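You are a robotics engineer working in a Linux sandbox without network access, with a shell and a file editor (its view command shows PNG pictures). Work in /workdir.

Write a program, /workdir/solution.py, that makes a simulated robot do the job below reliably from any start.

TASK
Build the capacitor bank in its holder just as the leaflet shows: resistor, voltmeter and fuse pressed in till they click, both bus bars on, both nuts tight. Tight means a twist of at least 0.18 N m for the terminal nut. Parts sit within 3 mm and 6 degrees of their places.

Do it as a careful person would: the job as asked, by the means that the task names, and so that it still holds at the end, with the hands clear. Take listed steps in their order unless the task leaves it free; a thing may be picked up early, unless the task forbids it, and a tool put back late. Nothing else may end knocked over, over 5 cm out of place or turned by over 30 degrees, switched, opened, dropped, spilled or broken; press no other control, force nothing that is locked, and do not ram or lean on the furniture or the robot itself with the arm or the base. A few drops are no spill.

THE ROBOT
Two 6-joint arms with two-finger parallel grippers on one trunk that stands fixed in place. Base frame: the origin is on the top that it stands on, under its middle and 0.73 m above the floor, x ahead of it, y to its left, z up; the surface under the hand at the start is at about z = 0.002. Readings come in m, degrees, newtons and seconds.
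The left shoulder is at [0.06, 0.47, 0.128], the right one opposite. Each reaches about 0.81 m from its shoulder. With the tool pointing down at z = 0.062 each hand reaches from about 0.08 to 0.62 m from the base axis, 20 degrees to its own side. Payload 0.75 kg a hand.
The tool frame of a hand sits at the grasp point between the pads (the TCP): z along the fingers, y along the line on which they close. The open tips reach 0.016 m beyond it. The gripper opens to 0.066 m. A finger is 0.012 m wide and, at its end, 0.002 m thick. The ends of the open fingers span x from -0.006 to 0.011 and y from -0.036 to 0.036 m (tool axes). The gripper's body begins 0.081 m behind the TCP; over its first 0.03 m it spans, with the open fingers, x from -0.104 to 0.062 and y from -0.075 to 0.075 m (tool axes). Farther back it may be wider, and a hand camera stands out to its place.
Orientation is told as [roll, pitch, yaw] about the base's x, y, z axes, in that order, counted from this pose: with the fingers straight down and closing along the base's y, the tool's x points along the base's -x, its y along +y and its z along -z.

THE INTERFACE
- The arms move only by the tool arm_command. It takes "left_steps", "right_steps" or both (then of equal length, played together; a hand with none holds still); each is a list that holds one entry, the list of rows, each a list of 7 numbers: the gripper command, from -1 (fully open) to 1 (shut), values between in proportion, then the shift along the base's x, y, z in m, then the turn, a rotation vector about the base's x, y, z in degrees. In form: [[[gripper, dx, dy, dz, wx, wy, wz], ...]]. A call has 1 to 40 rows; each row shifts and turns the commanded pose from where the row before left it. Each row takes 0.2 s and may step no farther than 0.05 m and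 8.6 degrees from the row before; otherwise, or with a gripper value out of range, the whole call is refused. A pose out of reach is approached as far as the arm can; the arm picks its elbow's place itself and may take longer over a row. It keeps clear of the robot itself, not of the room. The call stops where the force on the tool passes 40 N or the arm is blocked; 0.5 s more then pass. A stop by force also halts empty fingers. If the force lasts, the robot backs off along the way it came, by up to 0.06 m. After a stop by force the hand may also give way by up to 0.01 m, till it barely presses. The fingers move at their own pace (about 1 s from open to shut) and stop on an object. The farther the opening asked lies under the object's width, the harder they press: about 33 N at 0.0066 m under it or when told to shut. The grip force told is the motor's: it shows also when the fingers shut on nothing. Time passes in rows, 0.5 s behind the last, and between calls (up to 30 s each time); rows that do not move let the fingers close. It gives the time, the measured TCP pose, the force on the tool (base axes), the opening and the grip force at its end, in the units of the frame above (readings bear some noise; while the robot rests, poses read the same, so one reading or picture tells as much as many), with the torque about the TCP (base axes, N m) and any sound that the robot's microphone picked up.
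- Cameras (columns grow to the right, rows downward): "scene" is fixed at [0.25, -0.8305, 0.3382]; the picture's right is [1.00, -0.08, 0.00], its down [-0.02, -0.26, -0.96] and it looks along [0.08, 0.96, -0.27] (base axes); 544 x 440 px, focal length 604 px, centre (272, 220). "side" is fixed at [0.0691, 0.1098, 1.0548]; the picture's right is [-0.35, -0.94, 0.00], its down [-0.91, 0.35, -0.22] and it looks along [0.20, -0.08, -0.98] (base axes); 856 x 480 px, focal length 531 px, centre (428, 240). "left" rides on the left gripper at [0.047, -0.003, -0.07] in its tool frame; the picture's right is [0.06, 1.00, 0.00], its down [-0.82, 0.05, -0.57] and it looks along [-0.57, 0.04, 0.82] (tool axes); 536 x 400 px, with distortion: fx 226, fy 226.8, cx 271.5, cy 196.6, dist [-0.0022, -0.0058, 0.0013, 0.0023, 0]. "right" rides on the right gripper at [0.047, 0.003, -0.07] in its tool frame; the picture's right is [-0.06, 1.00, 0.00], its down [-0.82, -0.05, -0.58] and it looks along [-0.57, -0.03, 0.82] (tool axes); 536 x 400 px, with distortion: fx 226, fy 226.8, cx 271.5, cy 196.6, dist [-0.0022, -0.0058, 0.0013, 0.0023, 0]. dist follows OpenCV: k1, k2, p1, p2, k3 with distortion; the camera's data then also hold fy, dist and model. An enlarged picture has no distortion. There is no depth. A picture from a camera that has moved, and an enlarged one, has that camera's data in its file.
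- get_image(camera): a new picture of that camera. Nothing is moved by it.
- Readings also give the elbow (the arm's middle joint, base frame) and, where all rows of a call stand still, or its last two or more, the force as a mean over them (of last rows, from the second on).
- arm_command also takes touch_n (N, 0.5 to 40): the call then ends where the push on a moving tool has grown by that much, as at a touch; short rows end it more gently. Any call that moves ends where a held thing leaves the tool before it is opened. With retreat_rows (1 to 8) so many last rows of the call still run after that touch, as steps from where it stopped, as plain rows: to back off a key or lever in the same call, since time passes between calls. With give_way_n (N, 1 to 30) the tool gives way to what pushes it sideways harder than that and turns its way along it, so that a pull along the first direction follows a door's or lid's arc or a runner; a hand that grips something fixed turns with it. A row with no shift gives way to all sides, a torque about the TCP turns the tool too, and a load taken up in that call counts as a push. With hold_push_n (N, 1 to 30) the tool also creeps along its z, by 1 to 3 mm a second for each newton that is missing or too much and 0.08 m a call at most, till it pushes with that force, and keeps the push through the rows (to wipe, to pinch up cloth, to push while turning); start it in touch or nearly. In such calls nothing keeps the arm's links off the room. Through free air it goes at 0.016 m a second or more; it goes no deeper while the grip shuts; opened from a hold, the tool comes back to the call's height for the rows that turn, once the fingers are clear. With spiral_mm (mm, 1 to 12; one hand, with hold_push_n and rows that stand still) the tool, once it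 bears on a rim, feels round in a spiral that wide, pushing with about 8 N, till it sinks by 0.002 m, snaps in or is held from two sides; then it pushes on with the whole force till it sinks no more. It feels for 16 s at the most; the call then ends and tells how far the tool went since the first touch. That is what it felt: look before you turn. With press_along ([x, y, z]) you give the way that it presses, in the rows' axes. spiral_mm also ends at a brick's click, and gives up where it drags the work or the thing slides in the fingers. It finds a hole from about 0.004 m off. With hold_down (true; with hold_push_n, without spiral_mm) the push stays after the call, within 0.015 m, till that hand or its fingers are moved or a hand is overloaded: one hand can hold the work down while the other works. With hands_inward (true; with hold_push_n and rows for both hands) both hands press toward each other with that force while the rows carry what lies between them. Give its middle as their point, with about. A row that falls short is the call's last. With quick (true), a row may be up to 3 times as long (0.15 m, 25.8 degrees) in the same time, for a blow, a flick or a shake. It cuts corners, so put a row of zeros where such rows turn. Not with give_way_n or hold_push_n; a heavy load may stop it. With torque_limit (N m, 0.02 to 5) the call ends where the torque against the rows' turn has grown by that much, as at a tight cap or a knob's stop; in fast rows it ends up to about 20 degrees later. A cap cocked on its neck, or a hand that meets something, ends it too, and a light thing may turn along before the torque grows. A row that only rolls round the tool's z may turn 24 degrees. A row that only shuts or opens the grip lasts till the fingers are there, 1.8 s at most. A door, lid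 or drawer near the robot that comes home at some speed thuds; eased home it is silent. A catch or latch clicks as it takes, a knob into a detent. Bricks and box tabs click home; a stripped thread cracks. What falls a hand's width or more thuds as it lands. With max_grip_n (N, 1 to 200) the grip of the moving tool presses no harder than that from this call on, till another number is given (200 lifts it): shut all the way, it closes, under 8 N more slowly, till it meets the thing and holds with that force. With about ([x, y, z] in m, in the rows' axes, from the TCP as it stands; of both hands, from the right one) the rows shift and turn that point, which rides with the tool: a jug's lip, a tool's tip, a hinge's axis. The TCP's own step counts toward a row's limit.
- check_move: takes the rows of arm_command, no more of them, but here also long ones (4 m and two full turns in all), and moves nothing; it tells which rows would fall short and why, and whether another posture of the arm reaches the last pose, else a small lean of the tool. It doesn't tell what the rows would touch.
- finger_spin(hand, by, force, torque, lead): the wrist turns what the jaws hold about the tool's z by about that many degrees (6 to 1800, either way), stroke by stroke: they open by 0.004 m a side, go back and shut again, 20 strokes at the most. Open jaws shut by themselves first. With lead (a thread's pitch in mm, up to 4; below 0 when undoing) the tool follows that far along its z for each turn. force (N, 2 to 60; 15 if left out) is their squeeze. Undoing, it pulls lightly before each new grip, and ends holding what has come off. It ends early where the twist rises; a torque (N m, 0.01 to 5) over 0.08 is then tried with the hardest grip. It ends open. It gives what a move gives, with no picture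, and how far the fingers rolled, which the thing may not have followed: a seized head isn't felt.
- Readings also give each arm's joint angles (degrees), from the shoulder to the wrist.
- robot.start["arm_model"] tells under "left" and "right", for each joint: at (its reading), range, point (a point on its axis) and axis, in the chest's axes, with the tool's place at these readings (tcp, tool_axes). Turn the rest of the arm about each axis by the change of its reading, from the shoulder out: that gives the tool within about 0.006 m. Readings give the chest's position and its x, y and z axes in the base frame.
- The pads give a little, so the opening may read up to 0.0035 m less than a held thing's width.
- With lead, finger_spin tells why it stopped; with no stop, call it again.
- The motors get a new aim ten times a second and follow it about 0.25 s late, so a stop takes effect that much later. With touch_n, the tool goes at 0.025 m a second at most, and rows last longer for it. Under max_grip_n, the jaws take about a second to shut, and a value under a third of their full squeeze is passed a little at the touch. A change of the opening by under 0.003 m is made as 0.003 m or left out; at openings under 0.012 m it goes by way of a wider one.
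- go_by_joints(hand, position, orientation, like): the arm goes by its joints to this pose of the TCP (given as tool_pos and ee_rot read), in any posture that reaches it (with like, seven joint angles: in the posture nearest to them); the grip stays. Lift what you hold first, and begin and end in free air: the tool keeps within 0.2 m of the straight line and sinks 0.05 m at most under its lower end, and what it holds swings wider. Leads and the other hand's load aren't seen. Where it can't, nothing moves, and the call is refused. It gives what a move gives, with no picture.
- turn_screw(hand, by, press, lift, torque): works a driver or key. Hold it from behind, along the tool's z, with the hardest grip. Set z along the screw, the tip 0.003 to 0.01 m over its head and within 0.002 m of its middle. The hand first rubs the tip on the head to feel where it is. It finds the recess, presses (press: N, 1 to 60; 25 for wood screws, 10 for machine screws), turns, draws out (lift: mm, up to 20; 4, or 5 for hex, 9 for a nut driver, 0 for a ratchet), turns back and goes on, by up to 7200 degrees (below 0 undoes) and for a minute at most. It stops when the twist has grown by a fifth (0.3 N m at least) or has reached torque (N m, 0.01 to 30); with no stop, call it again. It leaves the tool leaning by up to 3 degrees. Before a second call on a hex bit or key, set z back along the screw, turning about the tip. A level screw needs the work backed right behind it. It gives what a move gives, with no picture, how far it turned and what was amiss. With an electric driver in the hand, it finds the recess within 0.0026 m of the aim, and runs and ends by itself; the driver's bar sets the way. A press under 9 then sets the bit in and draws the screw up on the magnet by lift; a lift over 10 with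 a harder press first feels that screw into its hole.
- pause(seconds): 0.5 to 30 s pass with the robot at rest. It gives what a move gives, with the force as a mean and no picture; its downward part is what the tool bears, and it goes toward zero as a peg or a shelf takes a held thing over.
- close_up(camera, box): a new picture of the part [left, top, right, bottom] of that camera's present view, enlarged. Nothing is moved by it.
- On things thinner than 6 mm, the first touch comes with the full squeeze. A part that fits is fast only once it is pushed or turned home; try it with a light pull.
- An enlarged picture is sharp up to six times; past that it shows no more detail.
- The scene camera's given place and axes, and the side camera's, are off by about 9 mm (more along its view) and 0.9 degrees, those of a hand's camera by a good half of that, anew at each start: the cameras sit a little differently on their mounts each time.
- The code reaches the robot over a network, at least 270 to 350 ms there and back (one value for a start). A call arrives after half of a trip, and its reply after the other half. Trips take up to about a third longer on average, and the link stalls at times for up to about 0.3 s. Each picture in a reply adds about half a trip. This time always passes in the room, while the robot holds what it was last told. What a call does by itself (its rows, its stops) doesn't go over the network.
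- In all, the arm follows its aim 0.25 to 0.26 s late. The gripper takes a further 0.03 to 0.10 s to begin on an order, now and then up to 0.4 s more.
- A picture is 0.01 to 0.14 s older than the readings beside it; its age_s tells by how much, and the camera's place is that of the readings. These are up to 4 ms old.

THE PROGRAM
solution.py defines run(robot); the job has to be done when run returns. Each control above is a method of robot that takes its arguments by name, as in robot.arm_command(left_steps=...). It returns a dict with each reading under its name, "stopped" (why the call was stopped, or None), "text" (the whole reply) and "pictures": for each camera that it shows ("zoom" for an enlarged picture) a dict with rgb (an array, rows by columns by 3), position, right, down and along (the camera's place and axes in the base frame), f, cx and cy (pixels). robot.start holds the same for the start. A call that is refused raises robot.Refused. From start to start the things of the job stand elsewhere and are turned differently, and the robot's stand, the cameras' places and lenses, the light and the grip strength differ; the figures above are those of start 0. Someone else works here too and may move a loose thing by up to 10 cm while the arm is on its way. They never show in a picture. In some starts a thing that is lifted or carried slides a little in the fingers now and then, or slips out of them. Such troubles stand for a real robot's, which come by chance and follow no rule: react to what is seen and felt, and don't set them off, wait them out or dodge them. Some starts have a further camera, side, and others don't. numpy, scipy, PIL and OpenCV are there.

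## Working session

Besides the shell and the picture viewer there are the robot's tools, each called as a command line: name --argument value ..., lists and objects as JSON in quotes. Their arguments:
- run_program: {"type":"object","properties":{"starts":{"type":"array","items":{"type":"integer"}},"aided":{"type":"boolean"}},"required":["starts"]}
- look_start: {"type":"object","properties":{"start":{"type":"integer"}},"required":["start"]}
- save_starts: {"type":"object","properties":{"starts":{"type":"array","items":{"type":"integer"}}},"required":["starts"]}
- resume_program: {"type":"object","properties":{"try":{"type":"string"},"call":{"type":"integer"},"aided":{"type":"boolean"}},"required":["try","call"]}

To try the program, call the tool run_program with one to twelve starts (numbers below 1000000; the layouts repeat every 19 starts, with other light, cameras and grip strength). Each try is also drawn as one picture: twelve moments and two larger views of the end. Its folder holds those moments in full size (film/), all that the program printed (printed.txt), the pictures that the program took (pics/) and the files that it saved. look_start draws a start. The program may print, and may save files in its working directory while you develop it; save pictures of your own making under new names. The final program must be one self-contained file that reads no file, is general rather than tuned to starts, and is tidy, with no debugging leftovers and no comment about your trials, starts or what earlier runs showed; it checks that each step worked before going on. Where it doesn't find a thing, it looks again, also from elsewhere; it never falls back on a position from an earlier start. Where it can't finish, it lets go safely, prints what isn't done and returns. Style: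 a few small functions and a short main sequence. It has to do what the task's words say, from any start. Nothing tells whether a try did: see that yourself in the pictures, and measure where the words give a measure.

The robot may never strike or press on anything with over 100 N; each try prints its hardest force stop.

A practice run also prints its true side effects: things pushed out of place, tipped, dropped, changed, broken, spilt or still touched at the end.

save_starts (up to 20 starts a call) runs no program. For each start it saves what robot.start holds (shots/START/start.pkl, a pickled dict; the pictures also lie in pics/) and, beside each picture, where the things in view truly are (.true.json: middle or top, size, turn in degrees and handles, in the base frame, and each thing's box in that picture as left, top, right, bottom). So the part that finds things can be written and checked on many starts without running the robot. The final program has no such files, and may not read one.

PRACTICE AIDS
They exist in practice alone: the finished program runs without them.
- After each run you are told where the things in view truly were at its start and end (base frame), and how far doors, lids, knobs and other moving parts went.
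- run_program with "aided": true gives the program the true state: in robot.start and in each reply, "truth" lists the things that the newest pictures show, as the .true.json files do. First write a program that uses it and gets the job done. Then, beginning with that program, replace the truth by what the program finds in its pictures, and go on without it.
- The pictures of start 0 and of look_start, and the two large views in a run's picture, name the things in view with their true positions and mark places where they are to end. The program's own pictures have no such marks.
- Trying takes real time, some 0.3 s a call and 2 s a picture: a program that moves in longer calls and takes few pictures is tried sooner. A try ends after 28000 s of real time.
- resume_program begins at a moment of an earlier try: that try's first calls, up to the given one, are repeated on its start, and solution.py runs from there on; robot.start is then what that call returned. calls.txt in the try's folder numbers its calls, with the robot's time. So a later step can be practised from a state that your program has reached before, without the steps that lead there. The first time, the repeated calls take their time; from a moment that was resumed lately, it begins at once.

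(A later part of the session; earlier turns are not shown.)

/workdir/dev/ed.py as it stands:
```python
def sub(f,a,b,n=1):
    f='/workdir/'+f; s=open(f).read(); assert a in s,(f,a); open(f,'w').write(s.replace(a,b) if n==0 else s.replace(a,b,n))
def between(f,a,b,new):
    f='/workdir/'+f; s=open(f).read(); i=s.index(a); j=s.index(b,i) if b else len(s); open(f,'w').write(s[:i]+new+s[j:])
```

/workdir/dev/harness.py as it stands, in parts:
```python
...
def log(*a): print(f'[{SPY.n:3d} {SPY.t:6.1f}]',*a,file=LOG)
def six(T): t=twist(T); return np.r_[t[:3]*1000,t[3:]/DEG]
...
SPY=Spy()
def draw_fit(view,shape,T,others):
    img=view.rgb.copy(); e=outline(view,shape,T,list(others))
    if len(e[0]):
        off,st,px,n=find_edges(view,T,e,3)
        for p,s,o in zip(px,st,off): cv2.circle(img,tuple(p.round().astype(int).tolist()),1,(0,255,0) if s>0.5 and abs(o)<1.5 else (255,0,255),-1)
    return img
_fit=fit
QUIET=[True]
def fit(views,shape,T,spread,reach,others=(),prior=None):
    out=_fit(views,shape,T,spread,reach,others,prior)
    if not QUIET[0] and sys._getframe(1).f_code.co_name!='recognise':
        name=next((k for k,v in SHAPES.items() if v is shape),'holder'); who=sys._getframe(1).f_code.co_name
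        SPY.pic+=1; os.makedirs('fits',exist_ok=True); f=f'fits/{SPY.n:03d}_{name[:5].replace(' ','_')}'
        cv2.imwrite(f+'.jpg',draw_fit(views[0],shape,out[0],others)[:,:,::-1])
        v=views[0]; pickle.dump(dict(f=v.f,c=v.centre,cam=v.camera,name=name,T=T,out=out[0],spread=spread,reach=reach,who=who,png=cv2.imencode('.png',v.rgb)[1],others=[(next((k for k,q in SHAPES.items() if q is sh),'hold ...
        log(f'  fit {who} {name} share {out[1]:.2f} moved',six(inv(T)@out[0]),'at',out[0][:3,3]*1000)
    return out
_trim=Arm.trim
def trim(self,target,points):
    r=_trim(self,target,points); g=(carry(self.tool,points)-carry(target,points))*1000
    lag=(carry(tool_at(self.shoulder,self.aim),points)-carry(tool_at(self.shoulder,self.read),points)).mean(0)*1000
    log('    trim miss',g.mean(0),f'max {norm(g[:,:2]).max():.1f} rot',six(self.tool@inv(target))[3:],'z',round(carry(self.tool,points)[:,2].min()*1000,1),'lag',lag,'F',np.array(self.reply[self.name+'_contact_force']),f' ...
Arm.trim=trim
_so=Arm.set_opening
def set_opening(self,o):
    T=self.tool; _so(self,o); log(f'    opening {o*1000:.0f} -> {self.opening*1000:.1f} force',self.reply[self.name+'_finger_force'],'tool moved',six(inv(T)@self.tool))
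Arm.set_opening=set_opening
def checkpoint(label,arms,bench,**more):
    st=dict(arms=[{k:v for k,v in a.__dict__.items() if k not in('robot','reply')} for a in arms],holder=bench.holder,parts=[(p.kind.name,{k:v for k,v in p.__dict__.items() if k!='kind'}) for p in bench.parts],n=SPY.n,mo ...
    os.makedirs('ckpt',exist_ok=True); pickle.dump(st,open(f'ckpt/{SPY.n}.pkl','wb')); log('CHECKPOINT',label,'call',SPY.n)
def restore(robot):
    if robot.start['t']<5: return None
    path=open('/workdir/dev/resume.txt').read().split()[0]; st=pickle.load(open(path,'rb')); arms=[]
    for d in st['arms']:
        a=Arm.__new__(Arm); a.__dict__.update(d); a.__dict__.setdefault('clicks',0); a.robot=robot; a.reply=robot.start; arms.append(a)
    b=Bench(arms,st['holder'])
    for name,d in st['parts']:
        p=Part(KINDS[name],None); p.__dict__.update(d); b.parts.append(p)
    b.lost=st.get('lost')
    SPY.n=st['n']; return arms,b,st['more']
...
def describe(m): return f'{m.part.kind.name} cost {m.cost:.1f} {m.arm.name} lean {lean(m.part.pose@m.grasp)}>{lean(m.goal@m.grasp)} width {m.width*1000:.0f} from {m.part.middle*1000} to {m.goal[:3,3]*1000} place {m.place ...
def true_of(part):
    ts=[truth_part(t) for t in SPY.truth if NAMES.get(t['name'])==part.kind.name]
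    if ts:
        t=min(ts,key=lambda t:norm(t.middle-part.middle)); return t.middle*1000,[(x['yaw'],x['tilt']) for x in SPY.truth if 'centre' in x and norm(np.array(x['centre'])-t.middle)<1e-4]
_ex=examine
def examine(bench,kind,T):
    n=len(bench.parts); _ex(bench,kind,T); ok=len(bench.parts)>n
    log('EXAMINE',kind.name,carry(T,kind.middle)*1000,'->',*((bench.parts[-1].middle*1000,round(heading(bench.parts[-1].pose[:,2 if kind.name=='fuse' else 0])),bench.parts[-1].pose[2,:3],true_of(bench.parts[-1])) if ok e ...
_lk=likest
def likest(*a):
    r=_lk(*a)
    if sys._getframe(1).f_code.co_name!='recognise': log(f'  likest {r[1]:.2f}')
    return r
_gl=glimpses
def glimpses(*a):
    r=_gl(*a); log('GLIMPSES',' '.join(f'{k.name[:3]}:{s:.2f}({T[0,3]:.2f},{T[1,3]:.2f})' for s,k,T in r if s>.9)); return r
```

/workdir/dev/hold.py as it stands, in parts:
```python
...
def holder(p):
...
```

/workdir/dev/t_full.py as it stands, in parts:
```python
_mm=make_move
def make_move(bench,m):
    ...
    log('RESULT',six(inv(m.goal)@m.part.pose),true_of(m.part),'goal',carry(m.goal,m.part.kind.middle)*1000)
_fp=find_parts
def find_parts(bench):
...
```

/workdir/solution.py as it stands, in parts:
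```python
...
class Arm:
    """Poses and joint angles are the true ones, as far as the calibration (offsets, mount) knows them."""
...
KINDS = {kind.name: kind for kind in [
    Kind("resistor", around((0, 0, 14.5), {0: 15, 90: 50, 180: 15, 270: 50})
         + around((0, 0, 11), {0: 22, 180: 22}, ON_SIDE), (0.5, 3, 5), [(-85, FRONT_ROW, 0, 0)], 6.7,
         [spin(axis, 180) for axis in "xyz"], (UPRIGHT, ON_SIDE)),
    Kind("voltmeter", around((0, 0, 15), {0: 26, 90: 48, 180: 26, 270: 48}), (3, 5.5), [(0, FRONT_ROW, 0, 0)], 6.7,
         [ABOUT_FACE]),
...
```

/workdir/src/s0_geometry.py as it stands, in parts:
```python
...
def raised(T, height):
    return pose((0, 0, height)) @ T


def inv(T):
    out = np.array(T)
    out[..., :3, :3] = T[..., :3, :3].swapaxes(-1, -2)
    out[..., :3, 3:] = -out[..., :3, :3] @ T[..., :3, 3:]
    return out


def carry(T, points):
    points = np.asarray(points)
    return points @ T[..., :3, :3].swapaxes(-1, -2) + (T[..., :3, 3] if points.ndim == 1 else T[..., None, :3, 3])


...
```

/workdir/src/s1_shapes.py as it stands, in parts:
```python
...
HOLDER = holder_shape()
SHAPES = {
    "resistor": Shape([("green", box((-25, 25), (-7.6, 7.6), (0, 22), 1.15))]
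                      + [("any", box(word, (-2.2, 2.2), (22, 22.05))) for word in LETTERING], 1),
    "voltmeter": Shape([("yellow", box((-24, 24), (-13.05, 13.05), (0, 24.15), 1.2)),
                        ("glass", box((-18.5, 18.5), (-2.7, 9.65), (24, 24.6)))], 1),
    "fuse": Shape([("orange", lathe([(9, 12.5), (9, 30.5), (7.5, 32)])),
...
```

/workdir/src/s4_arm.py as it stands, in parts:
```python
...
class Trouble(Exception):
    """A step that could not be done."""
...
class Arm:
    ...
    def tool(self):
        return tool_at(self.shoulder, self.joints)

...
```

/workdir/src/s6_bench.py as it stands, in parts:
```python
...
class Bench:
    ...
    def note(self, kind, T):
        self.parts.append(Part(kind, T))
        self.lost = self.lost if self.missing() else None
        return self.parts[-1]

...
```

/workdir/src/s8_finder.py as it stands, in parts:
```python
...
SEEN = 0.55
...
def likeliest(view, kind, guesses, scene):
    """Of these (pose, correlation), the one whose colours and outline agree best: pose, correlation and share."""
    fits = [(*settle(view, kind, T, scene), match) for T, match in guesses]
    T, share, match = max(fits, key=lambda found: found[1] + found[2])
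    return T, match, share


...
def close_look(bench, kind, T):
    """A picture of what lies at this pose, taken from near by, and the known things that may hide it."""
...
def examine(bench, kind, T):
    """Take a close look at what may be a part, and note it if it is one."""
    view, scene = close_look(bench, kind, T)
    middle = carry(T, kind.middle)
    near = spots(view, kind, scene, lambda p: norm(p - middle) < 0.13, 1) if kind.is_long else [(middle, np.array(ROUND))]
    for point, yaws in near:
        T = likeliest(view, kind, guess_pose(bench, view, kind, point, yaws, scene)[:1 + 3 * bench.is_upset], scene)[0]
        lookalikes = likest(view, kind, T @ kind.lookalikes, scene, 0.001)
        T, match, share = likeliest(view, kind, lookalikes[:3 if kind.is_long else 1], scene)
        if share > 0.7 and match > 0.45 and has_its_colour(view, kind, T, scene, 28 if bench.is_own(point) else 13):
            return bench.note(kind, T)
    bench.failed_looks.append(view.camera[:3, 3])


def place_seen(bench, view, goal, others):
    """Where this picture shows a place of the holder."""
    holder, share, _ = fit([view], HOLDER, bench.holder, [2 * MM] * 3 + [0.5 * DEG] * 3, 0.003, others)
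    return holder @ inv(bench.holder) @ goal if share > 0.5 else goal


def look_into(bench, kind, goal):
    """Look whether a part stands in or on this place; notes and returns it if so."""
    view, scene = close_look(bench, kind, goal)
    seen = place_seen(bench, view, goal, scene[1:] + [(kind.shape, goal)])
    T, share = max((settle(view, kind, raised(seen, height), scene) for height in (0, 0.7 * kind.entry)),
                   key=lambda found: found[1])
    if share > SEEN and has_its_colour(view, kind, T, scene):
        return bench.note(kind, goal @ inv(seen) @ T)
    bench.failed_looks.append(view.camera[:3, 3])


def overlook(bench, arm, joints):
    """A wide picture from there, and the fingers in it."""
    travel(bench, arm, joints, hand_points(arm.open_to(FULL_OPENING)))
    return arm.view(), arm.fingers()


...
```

View /workdir/pics/a.png

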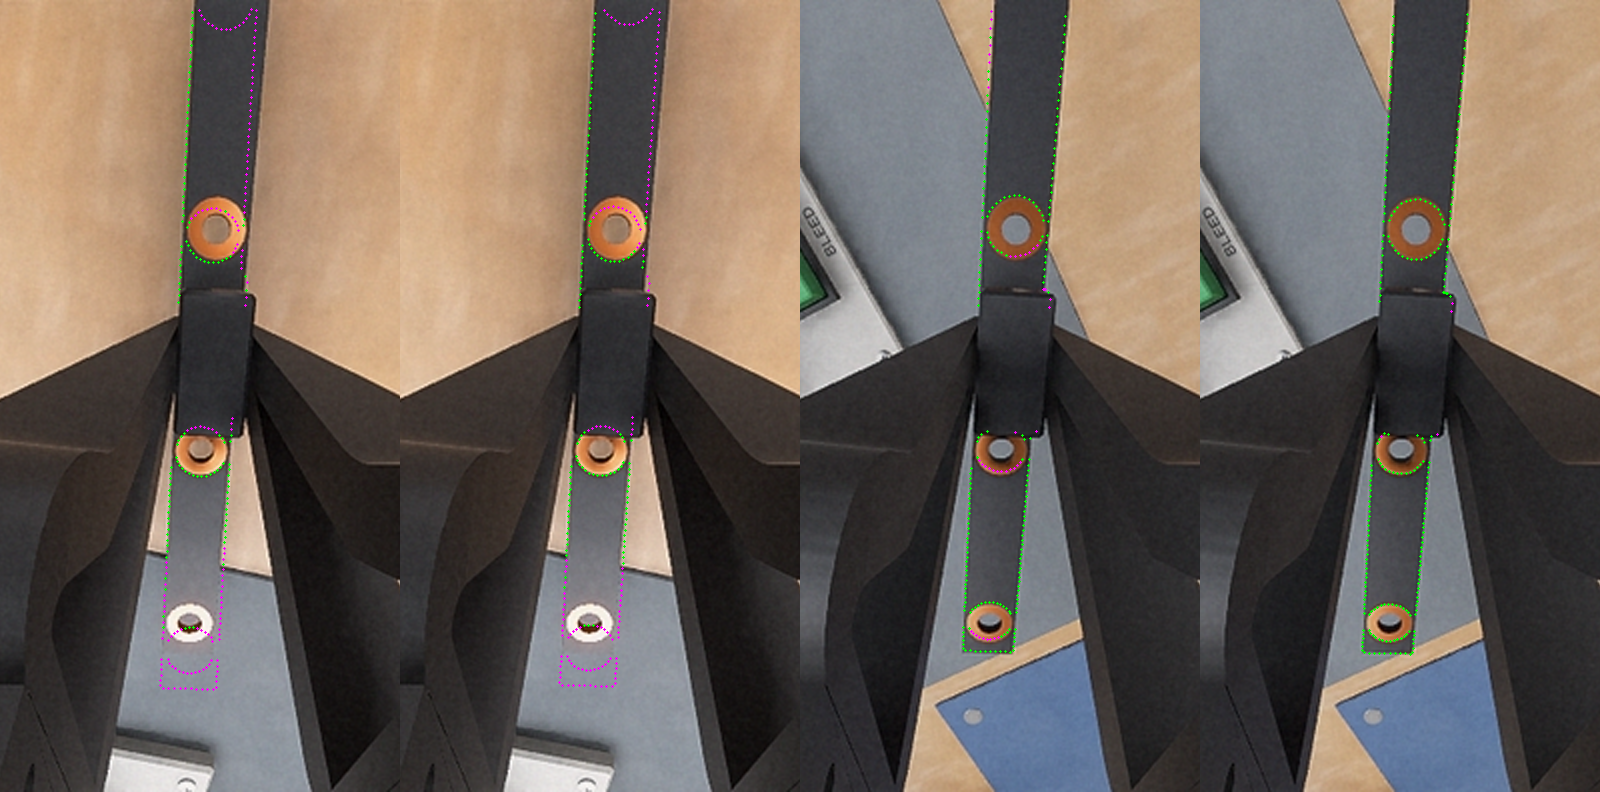

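```bash
cd /workdir/dev; python3 - <<'E'
from ed import *
F='dev/harness.py'
between(F,'_fit=fit','_trim=Arm.trim','''QUIET=[True]
def keep(view,shape,T,out,share,others,who,**more):
    name=next((k for k,v in SHAPES.items() if v is shape),'holder')
    os.makedirs('fits',exist_ok=True); f=f'fits/{SPY.n:03d}_{name[:5].replace(' ','_')}'
    while os.path.exists(f+'.pkl'): f+='x'
    cv2.imwrite(f+'.jpg',draw_fit(view,shape,out,others)[:,:,::-1])
    v=view; pickle.dump(dict(f=v.f,c=v.centre,cam=v.camera,name=name,T=T,out=out,share=share,who=who,png=cv2.imencode('.png',v.rgb)[1],others=[(next((k for k,q in SHAPES.items() if q is sh),'holder' if sh is HOLDER else round(2000*sh.solids[0][1][:,1].__abs__().min()+1.5,1)),P) for sh,P in others],**more),open(f+'.pkl','wb'))
    log(f'  fit {who} {name} share {share:.2f} moved',six(inv(T)@out),'at',out[:3,3]*1000)
def caller():
    f=sys._getframe(2)
    while f.f_code.co_name in('settle','<listcomp>','<genexpr>','likeliest','identify'): f=f.f_back
    return f.f_code.co_name
_fit=fit
def fit(views,shape,T,spread,reach,others=(),prior=None):
    out=_fit(views,shape,T,spread,reach,others,prior)
    if not QUIET[0] and caller()=='place_seen': keep(views[0],shape,T,out[0],out[1],others,'place_seen')
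    return out
_loc=locate
def locate(view,shape,T,plane,reach,degrees,spread,others):
    out=_loc(view,shape,T,plane,reach,degrees,spread,others); keep(view,shape,T,out[0],out[1],others,caller(),plane=plane,spread=spread); return out
''')
between(F,'_lk=likest','NAMES=','''_lk=likest
def likest(*a):
    r=_lk(*a)
    if sys._getframe(2).f_code.co_name!='glimpses': log('  likest',[round(float(m),3) for _,m in r[:6]])
    return r
_gl=glimpses
def glimpses(bench,kind,*a):
    r=_gl(bench,kind,*a); log('GLIMPSES',kind.name,' '.join(f'({T[0,3]:.2f},{T[1,3]:.2f})' for T in r)); return r
_hc=has_its_colour
def has_its_colour(*a):
    r=_hc(*a)
    if not r: log('  WRONG COLOUR')
    return r
_li=look_into
def look_into(bench,kind,goal):
    p=_li(bench,kind,goal); log('INTO',kind.name,*((six(inv(goal)@p.pose),'foot %.1f'%(1000*carry(inv(goal)@p.pose,kind.foot)[:,2].max()),true_of(p)) if p else ['NOT SEEN'])); return p
''')
between(F,'_mm=make_move','_fp=find_parts','''def logged(step):
    def wrapper(bench,m):
        checkpoint(m.part.kind.name,bench.arms,bench); log('MOVE',describe(m))
        try: step(bench,m)
        except Exception as e:
            log('TROUBLE',repr(e),'hand',m.arm.tool[:3,3]*1000,'opening',m.arm.opening,'truth',true_of(m.part)); raise
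        log('RESULT',six(inv(m.goal)@m.part.pose),true_of(m.part),'goal',carry(m.goal,m.part.kind.middle)*1000)
    return wrapper
put_aside,fit_in=logged(put_aside),logged(fit_in)
''')
sub(F,'n=SPY.n,more=more,lost=bench.lost)','n=SPY.n,more=more,lost=bench.lost,upset=bench.is_upset,mishaps=bench.mishaps)')
sub(F,"b.lost=st.get('lost')","b.lost=st.get('lost'); b.is_upset=st.get('upset',False); b.mishaps=st.get('mishaps',[])")
sub(F,"n=len(bench.parts); _ex(bench,kind,T); ok=len(bench.parts)>n","n=len(bench.parts); _ex(bench,kind,T); ok=len(bench.parts)>n")
open('/workdir/dev/drops.py','w').write('''
RNG=[None]; DROPPED=set(); DROP_P=0.25; DROP_KINDS=list(KINDS)
_ct=carry_to
def carry_to(bench,move,goal):
    arm,kind=move.arm,move.part.kind
    if RNG[0] is None: RNG[0]=np.random.default_rng(int(abs(bench.holder[1,3])*1e7))
    rng=RNG[0]
    if sys._getframe(1).f_code.co_name=='bring' and kind.name in DROP_KINDS and kind.name not in DROPPED and rng.random()<DROP_P:
        DROPPED.add(kind.name); u=rng.uniform(0.1,1.0); _f=Arm.follow
        def follow(self,path,rest=2,pace=.04):
            if self is not arm: return _f(self,path,rest,pace)
            way=[self.joints]+list(path); k=u*(len(way)-1); i=int(k)
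            _f(self,way[1:i+1]+[way[i]+(k-i)*(way[i+1]-way[i])],0,pace)
            self.set_opening(min(self.opening+.006,.066)); self.set_opening(0)
            log('INDUCED DROP',kind.name,round(u,2),self.tool[:3,3]*1000); print('induced drop',kind.name); raise Trouble('induced drop')
        Arm.follow=follow
        try: _ct(bench,move,goal)
        finally: Arm.follow=_f
    _ct(bench,move,goal)
''')
F='src/s8_finder.py'
between(F,'def look_into','def overlook','''def look_into(bench, kind, goal):
    """Look whether a part stands in or on this place; notes and returns it if so."""
    view, scene = close_look(bench, kind, goal)
    seen = place_seen(bench, view, goal, scene[1:] + [(kind.shape, goal)])
    guesses = [(seen, 0.05), (raised(seen, 0.7 * kind.entry), 0)]
    guesses += [(seen @ flip, 0) for flip in kind.lookalikes[1:] if kind.is_long]
    T, _, share = likeliest(view, kind, guesses, scene)
    if share > SEEN and has_its_colour(view, kind, T, scene):
        return bench.note(kind, goal @ inv(seen) @ T)
    bench.failed_looks.append(view.camera[:3, 3])


''')
sub(F,'lookalikes[:3 if kind.is_long else 1]','lookalikes if kind.is_long else lookalikes[:1]')
sub(F,'''    """Of these (pose, correlation), the one whose colours and outline agree best: pose, correlation and share."""''','''    """Of these (pose, merit), the best when the found share of its outline is added: pose, merit and share."""''')
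E
for k in can resis voltm fuse nut; do OMP_NUM_THREADS=1 python3 c2.py $k | awk '{print $2}' | sort -n | awk -v k=$k '{a[NR]=$1} END{print k,NR,a[1],a[2],a[3],a[int(NR/10)+1],a[int(NR/2)]}'; done; OMP_NUM_THREADS=1 python3 c2.py '[crvfn][aeou]' 1 | sort -k2 -n | head -24
```

```text
can 104 0.78 0.83 0.83 0.86 0.91
resis 66 0.87 0.88 0.90 0.94 0.98
voltm 32 0.52 0.71 0.86 0.89 0.95
fuse 72 0.20 0.22 0.26 0.36 0.80
nut 86 0.31 0.33 0.35 0.48 0.89
start106/fits/434_fuse 0.20 new [-0.89  0.19  7.27  0.08  0.59  0.  ] old [-1.43  0.18  7.47 -1.17  0.65 -0.4 ] 0.0
start106/fits/694_fuse 0.22 new [ -5.41   0.11   6.3    0.09 -17.87   0.05] old [-2.13  0.38  7.32  0.71 -4.49  0.24] 0.1
start106/fits/641_fuse 0.26 new [ -8.91  -0.4   12.26  -0.32 -16.31  -0.18] old [-0.74  0.15  8.02  1.05 -0.36 -0.01] 0.0
start106/fits/542_fuse 0.30 new [ -2.3    0.04   3.91   0.03 -20.29   0.02] old [-1.8   0.05  7.35  0.51 -4.6   0.05] 0.1
start104/fits/1039_nut 0.31 new [-2.86  0.66 11.49  0.47 -5.52  0.15] old [-0.18  1.12  5.3  -0.77 -3.26  1.16] 0.1
start106/fits/487_fuse 0.31 new [ -6.66  -0.05   7.45  -0.04 -17.79  -0.04] old [-1.08  0.64  6.37 -0.08 -0.23 -0.08] 0.0
start106/fits/616_fuse 0.32 new [ -7.56  -0.29  13.54  -0.25 -15.51  -0.31] old [-0.12  0.36  8.78 -0.05  1.24 -0.  ] 0.1
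start104/fits/1382_nut 0.33 new [-1.84 -0.78  7.95 -0.46 -2.42 -0.27] old [-2.15 -0.54  8.04  0.45 -1.26  0.73] 0.1
start104/fits/1203_nut 0.35 new [-1.72  0.22  7.67  0.23 -2.38  0.12] old [-1.37  0.19  7.35  0.08 -3.37 -0.83] 0.1
start106/fits/566_fuse 0.36 new [ -7.83  -0.43  11.    -0.39 -16.01  -0.13] old [-1.26  0.68  8.16 -0.06  0.87  0.2 ] 0.1
start106/fits/618_fuse 0.36 new [ -0.44  -0.39   4.7   -0.33 -18.66  -0.14] old [-0.55  0.49  9.26  1.17 -4.64  0.13] 0.0
start106/fits/436_fuse 0.37 new [ -1.2   -0.37   3.    -0.31 -20.37  -0.13] old [-1.87  0.47  7.88  0.25 -4.09 -0.09] 0.0
start106/fits/593_fuse 0.37 new [  0.75  -0.26   0.28  -0.21 -20.89  -0.11] old [-1.4   0.08  7.27  0.76 -4.51  0.1 ] 0.1
start104/fits/1248_nut 0.38 new [ 0.93  0.12  7.95  0.02 -1.54  0.14] old [ 1.17  0.31  7.76  0.54 -2.62 -0.04] 0.1
start104/fits/1516_nut 0.39 new [-1.2   0.71  7.29  0.63 -5.5   0.15] old [-2.23  0.75  7.51  0.69 -1.99 -0.41] 0.1
start104/fits/1428_nut 0.40 new [-1.09  0.03  9.71 -0.33 -0.36  0.09] old [ 0.63  0.56  5.85  0.44 -2.58  0.35] 0.1
start106/fits/643_fuse 0.41 new [  0.81  -0.22   0.58  -0.17 -22.38  -0.09] old [-2.07 -0.01  8.36  0.9  -4.57 -0.15] 0.1
start104/fits/1472_nut 0.42 new [ -0.46   0.68   8.9    0.5  -11.39   0.13] old [-0.24  0.76  4.43  0.99 -2.29  0.41] 0.1
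start104/fits/996_nut 0.42 new [ 0.11  0.45  7.1   0.27 -2.52  0.09] old [-0.05  0.77  6.83  1.08 -2.11 -0.47] 0.1
start106/fits/514_fuse 0.42 new [ -5.72  -0.02   9.52  -0.01 -16.57  -0.05] old [ 0.08  0.43  8.29 -0.31 -0.44 -0.24] 0.0
start106/fits/591_fuse 0.42 new [ -5.71   0.04   7.27   0.06 -18.01  -0.05] old [-0.43  0.75  6.61  0.36 -0.15  0.16] 0.1
start106/fits/667_fuse 0.44 new [ -7.89  -0.04  10.45  -0.01 -17.12  -0.07] old [ 0.08  0.38  6.71 -0.54 -0.77 -0.02] 0.0
start106/fits/516_fuse 0.45 new [  3.32   0.03  -1.52   0.05 -22.46  -0.02] old [-1.01  0.48  8.41  0.87 -4.7   0.05] 0.0
start106/fits/540_fuse 0.45 new [ -9.23  -0.5   12.38  -0.58 -15.37  -0.11] old [-1.54  0.39  6.85 -1.    0.27 -0.2 ] 0.1Traceback (most recent call last):
  File "<stdin>", line 24, in <module>
  File "/workdir/dev/ed.py", line 4, in between
    f='/workdir/'+f; s=open(f).read(); i=s.index(a); j=s.index(b,i) if b else len(s); open(f,'w').write(s[:i]+new+s[j:])
                                                       ~~~~~~~^^^^^
ValueError: substring not found
```

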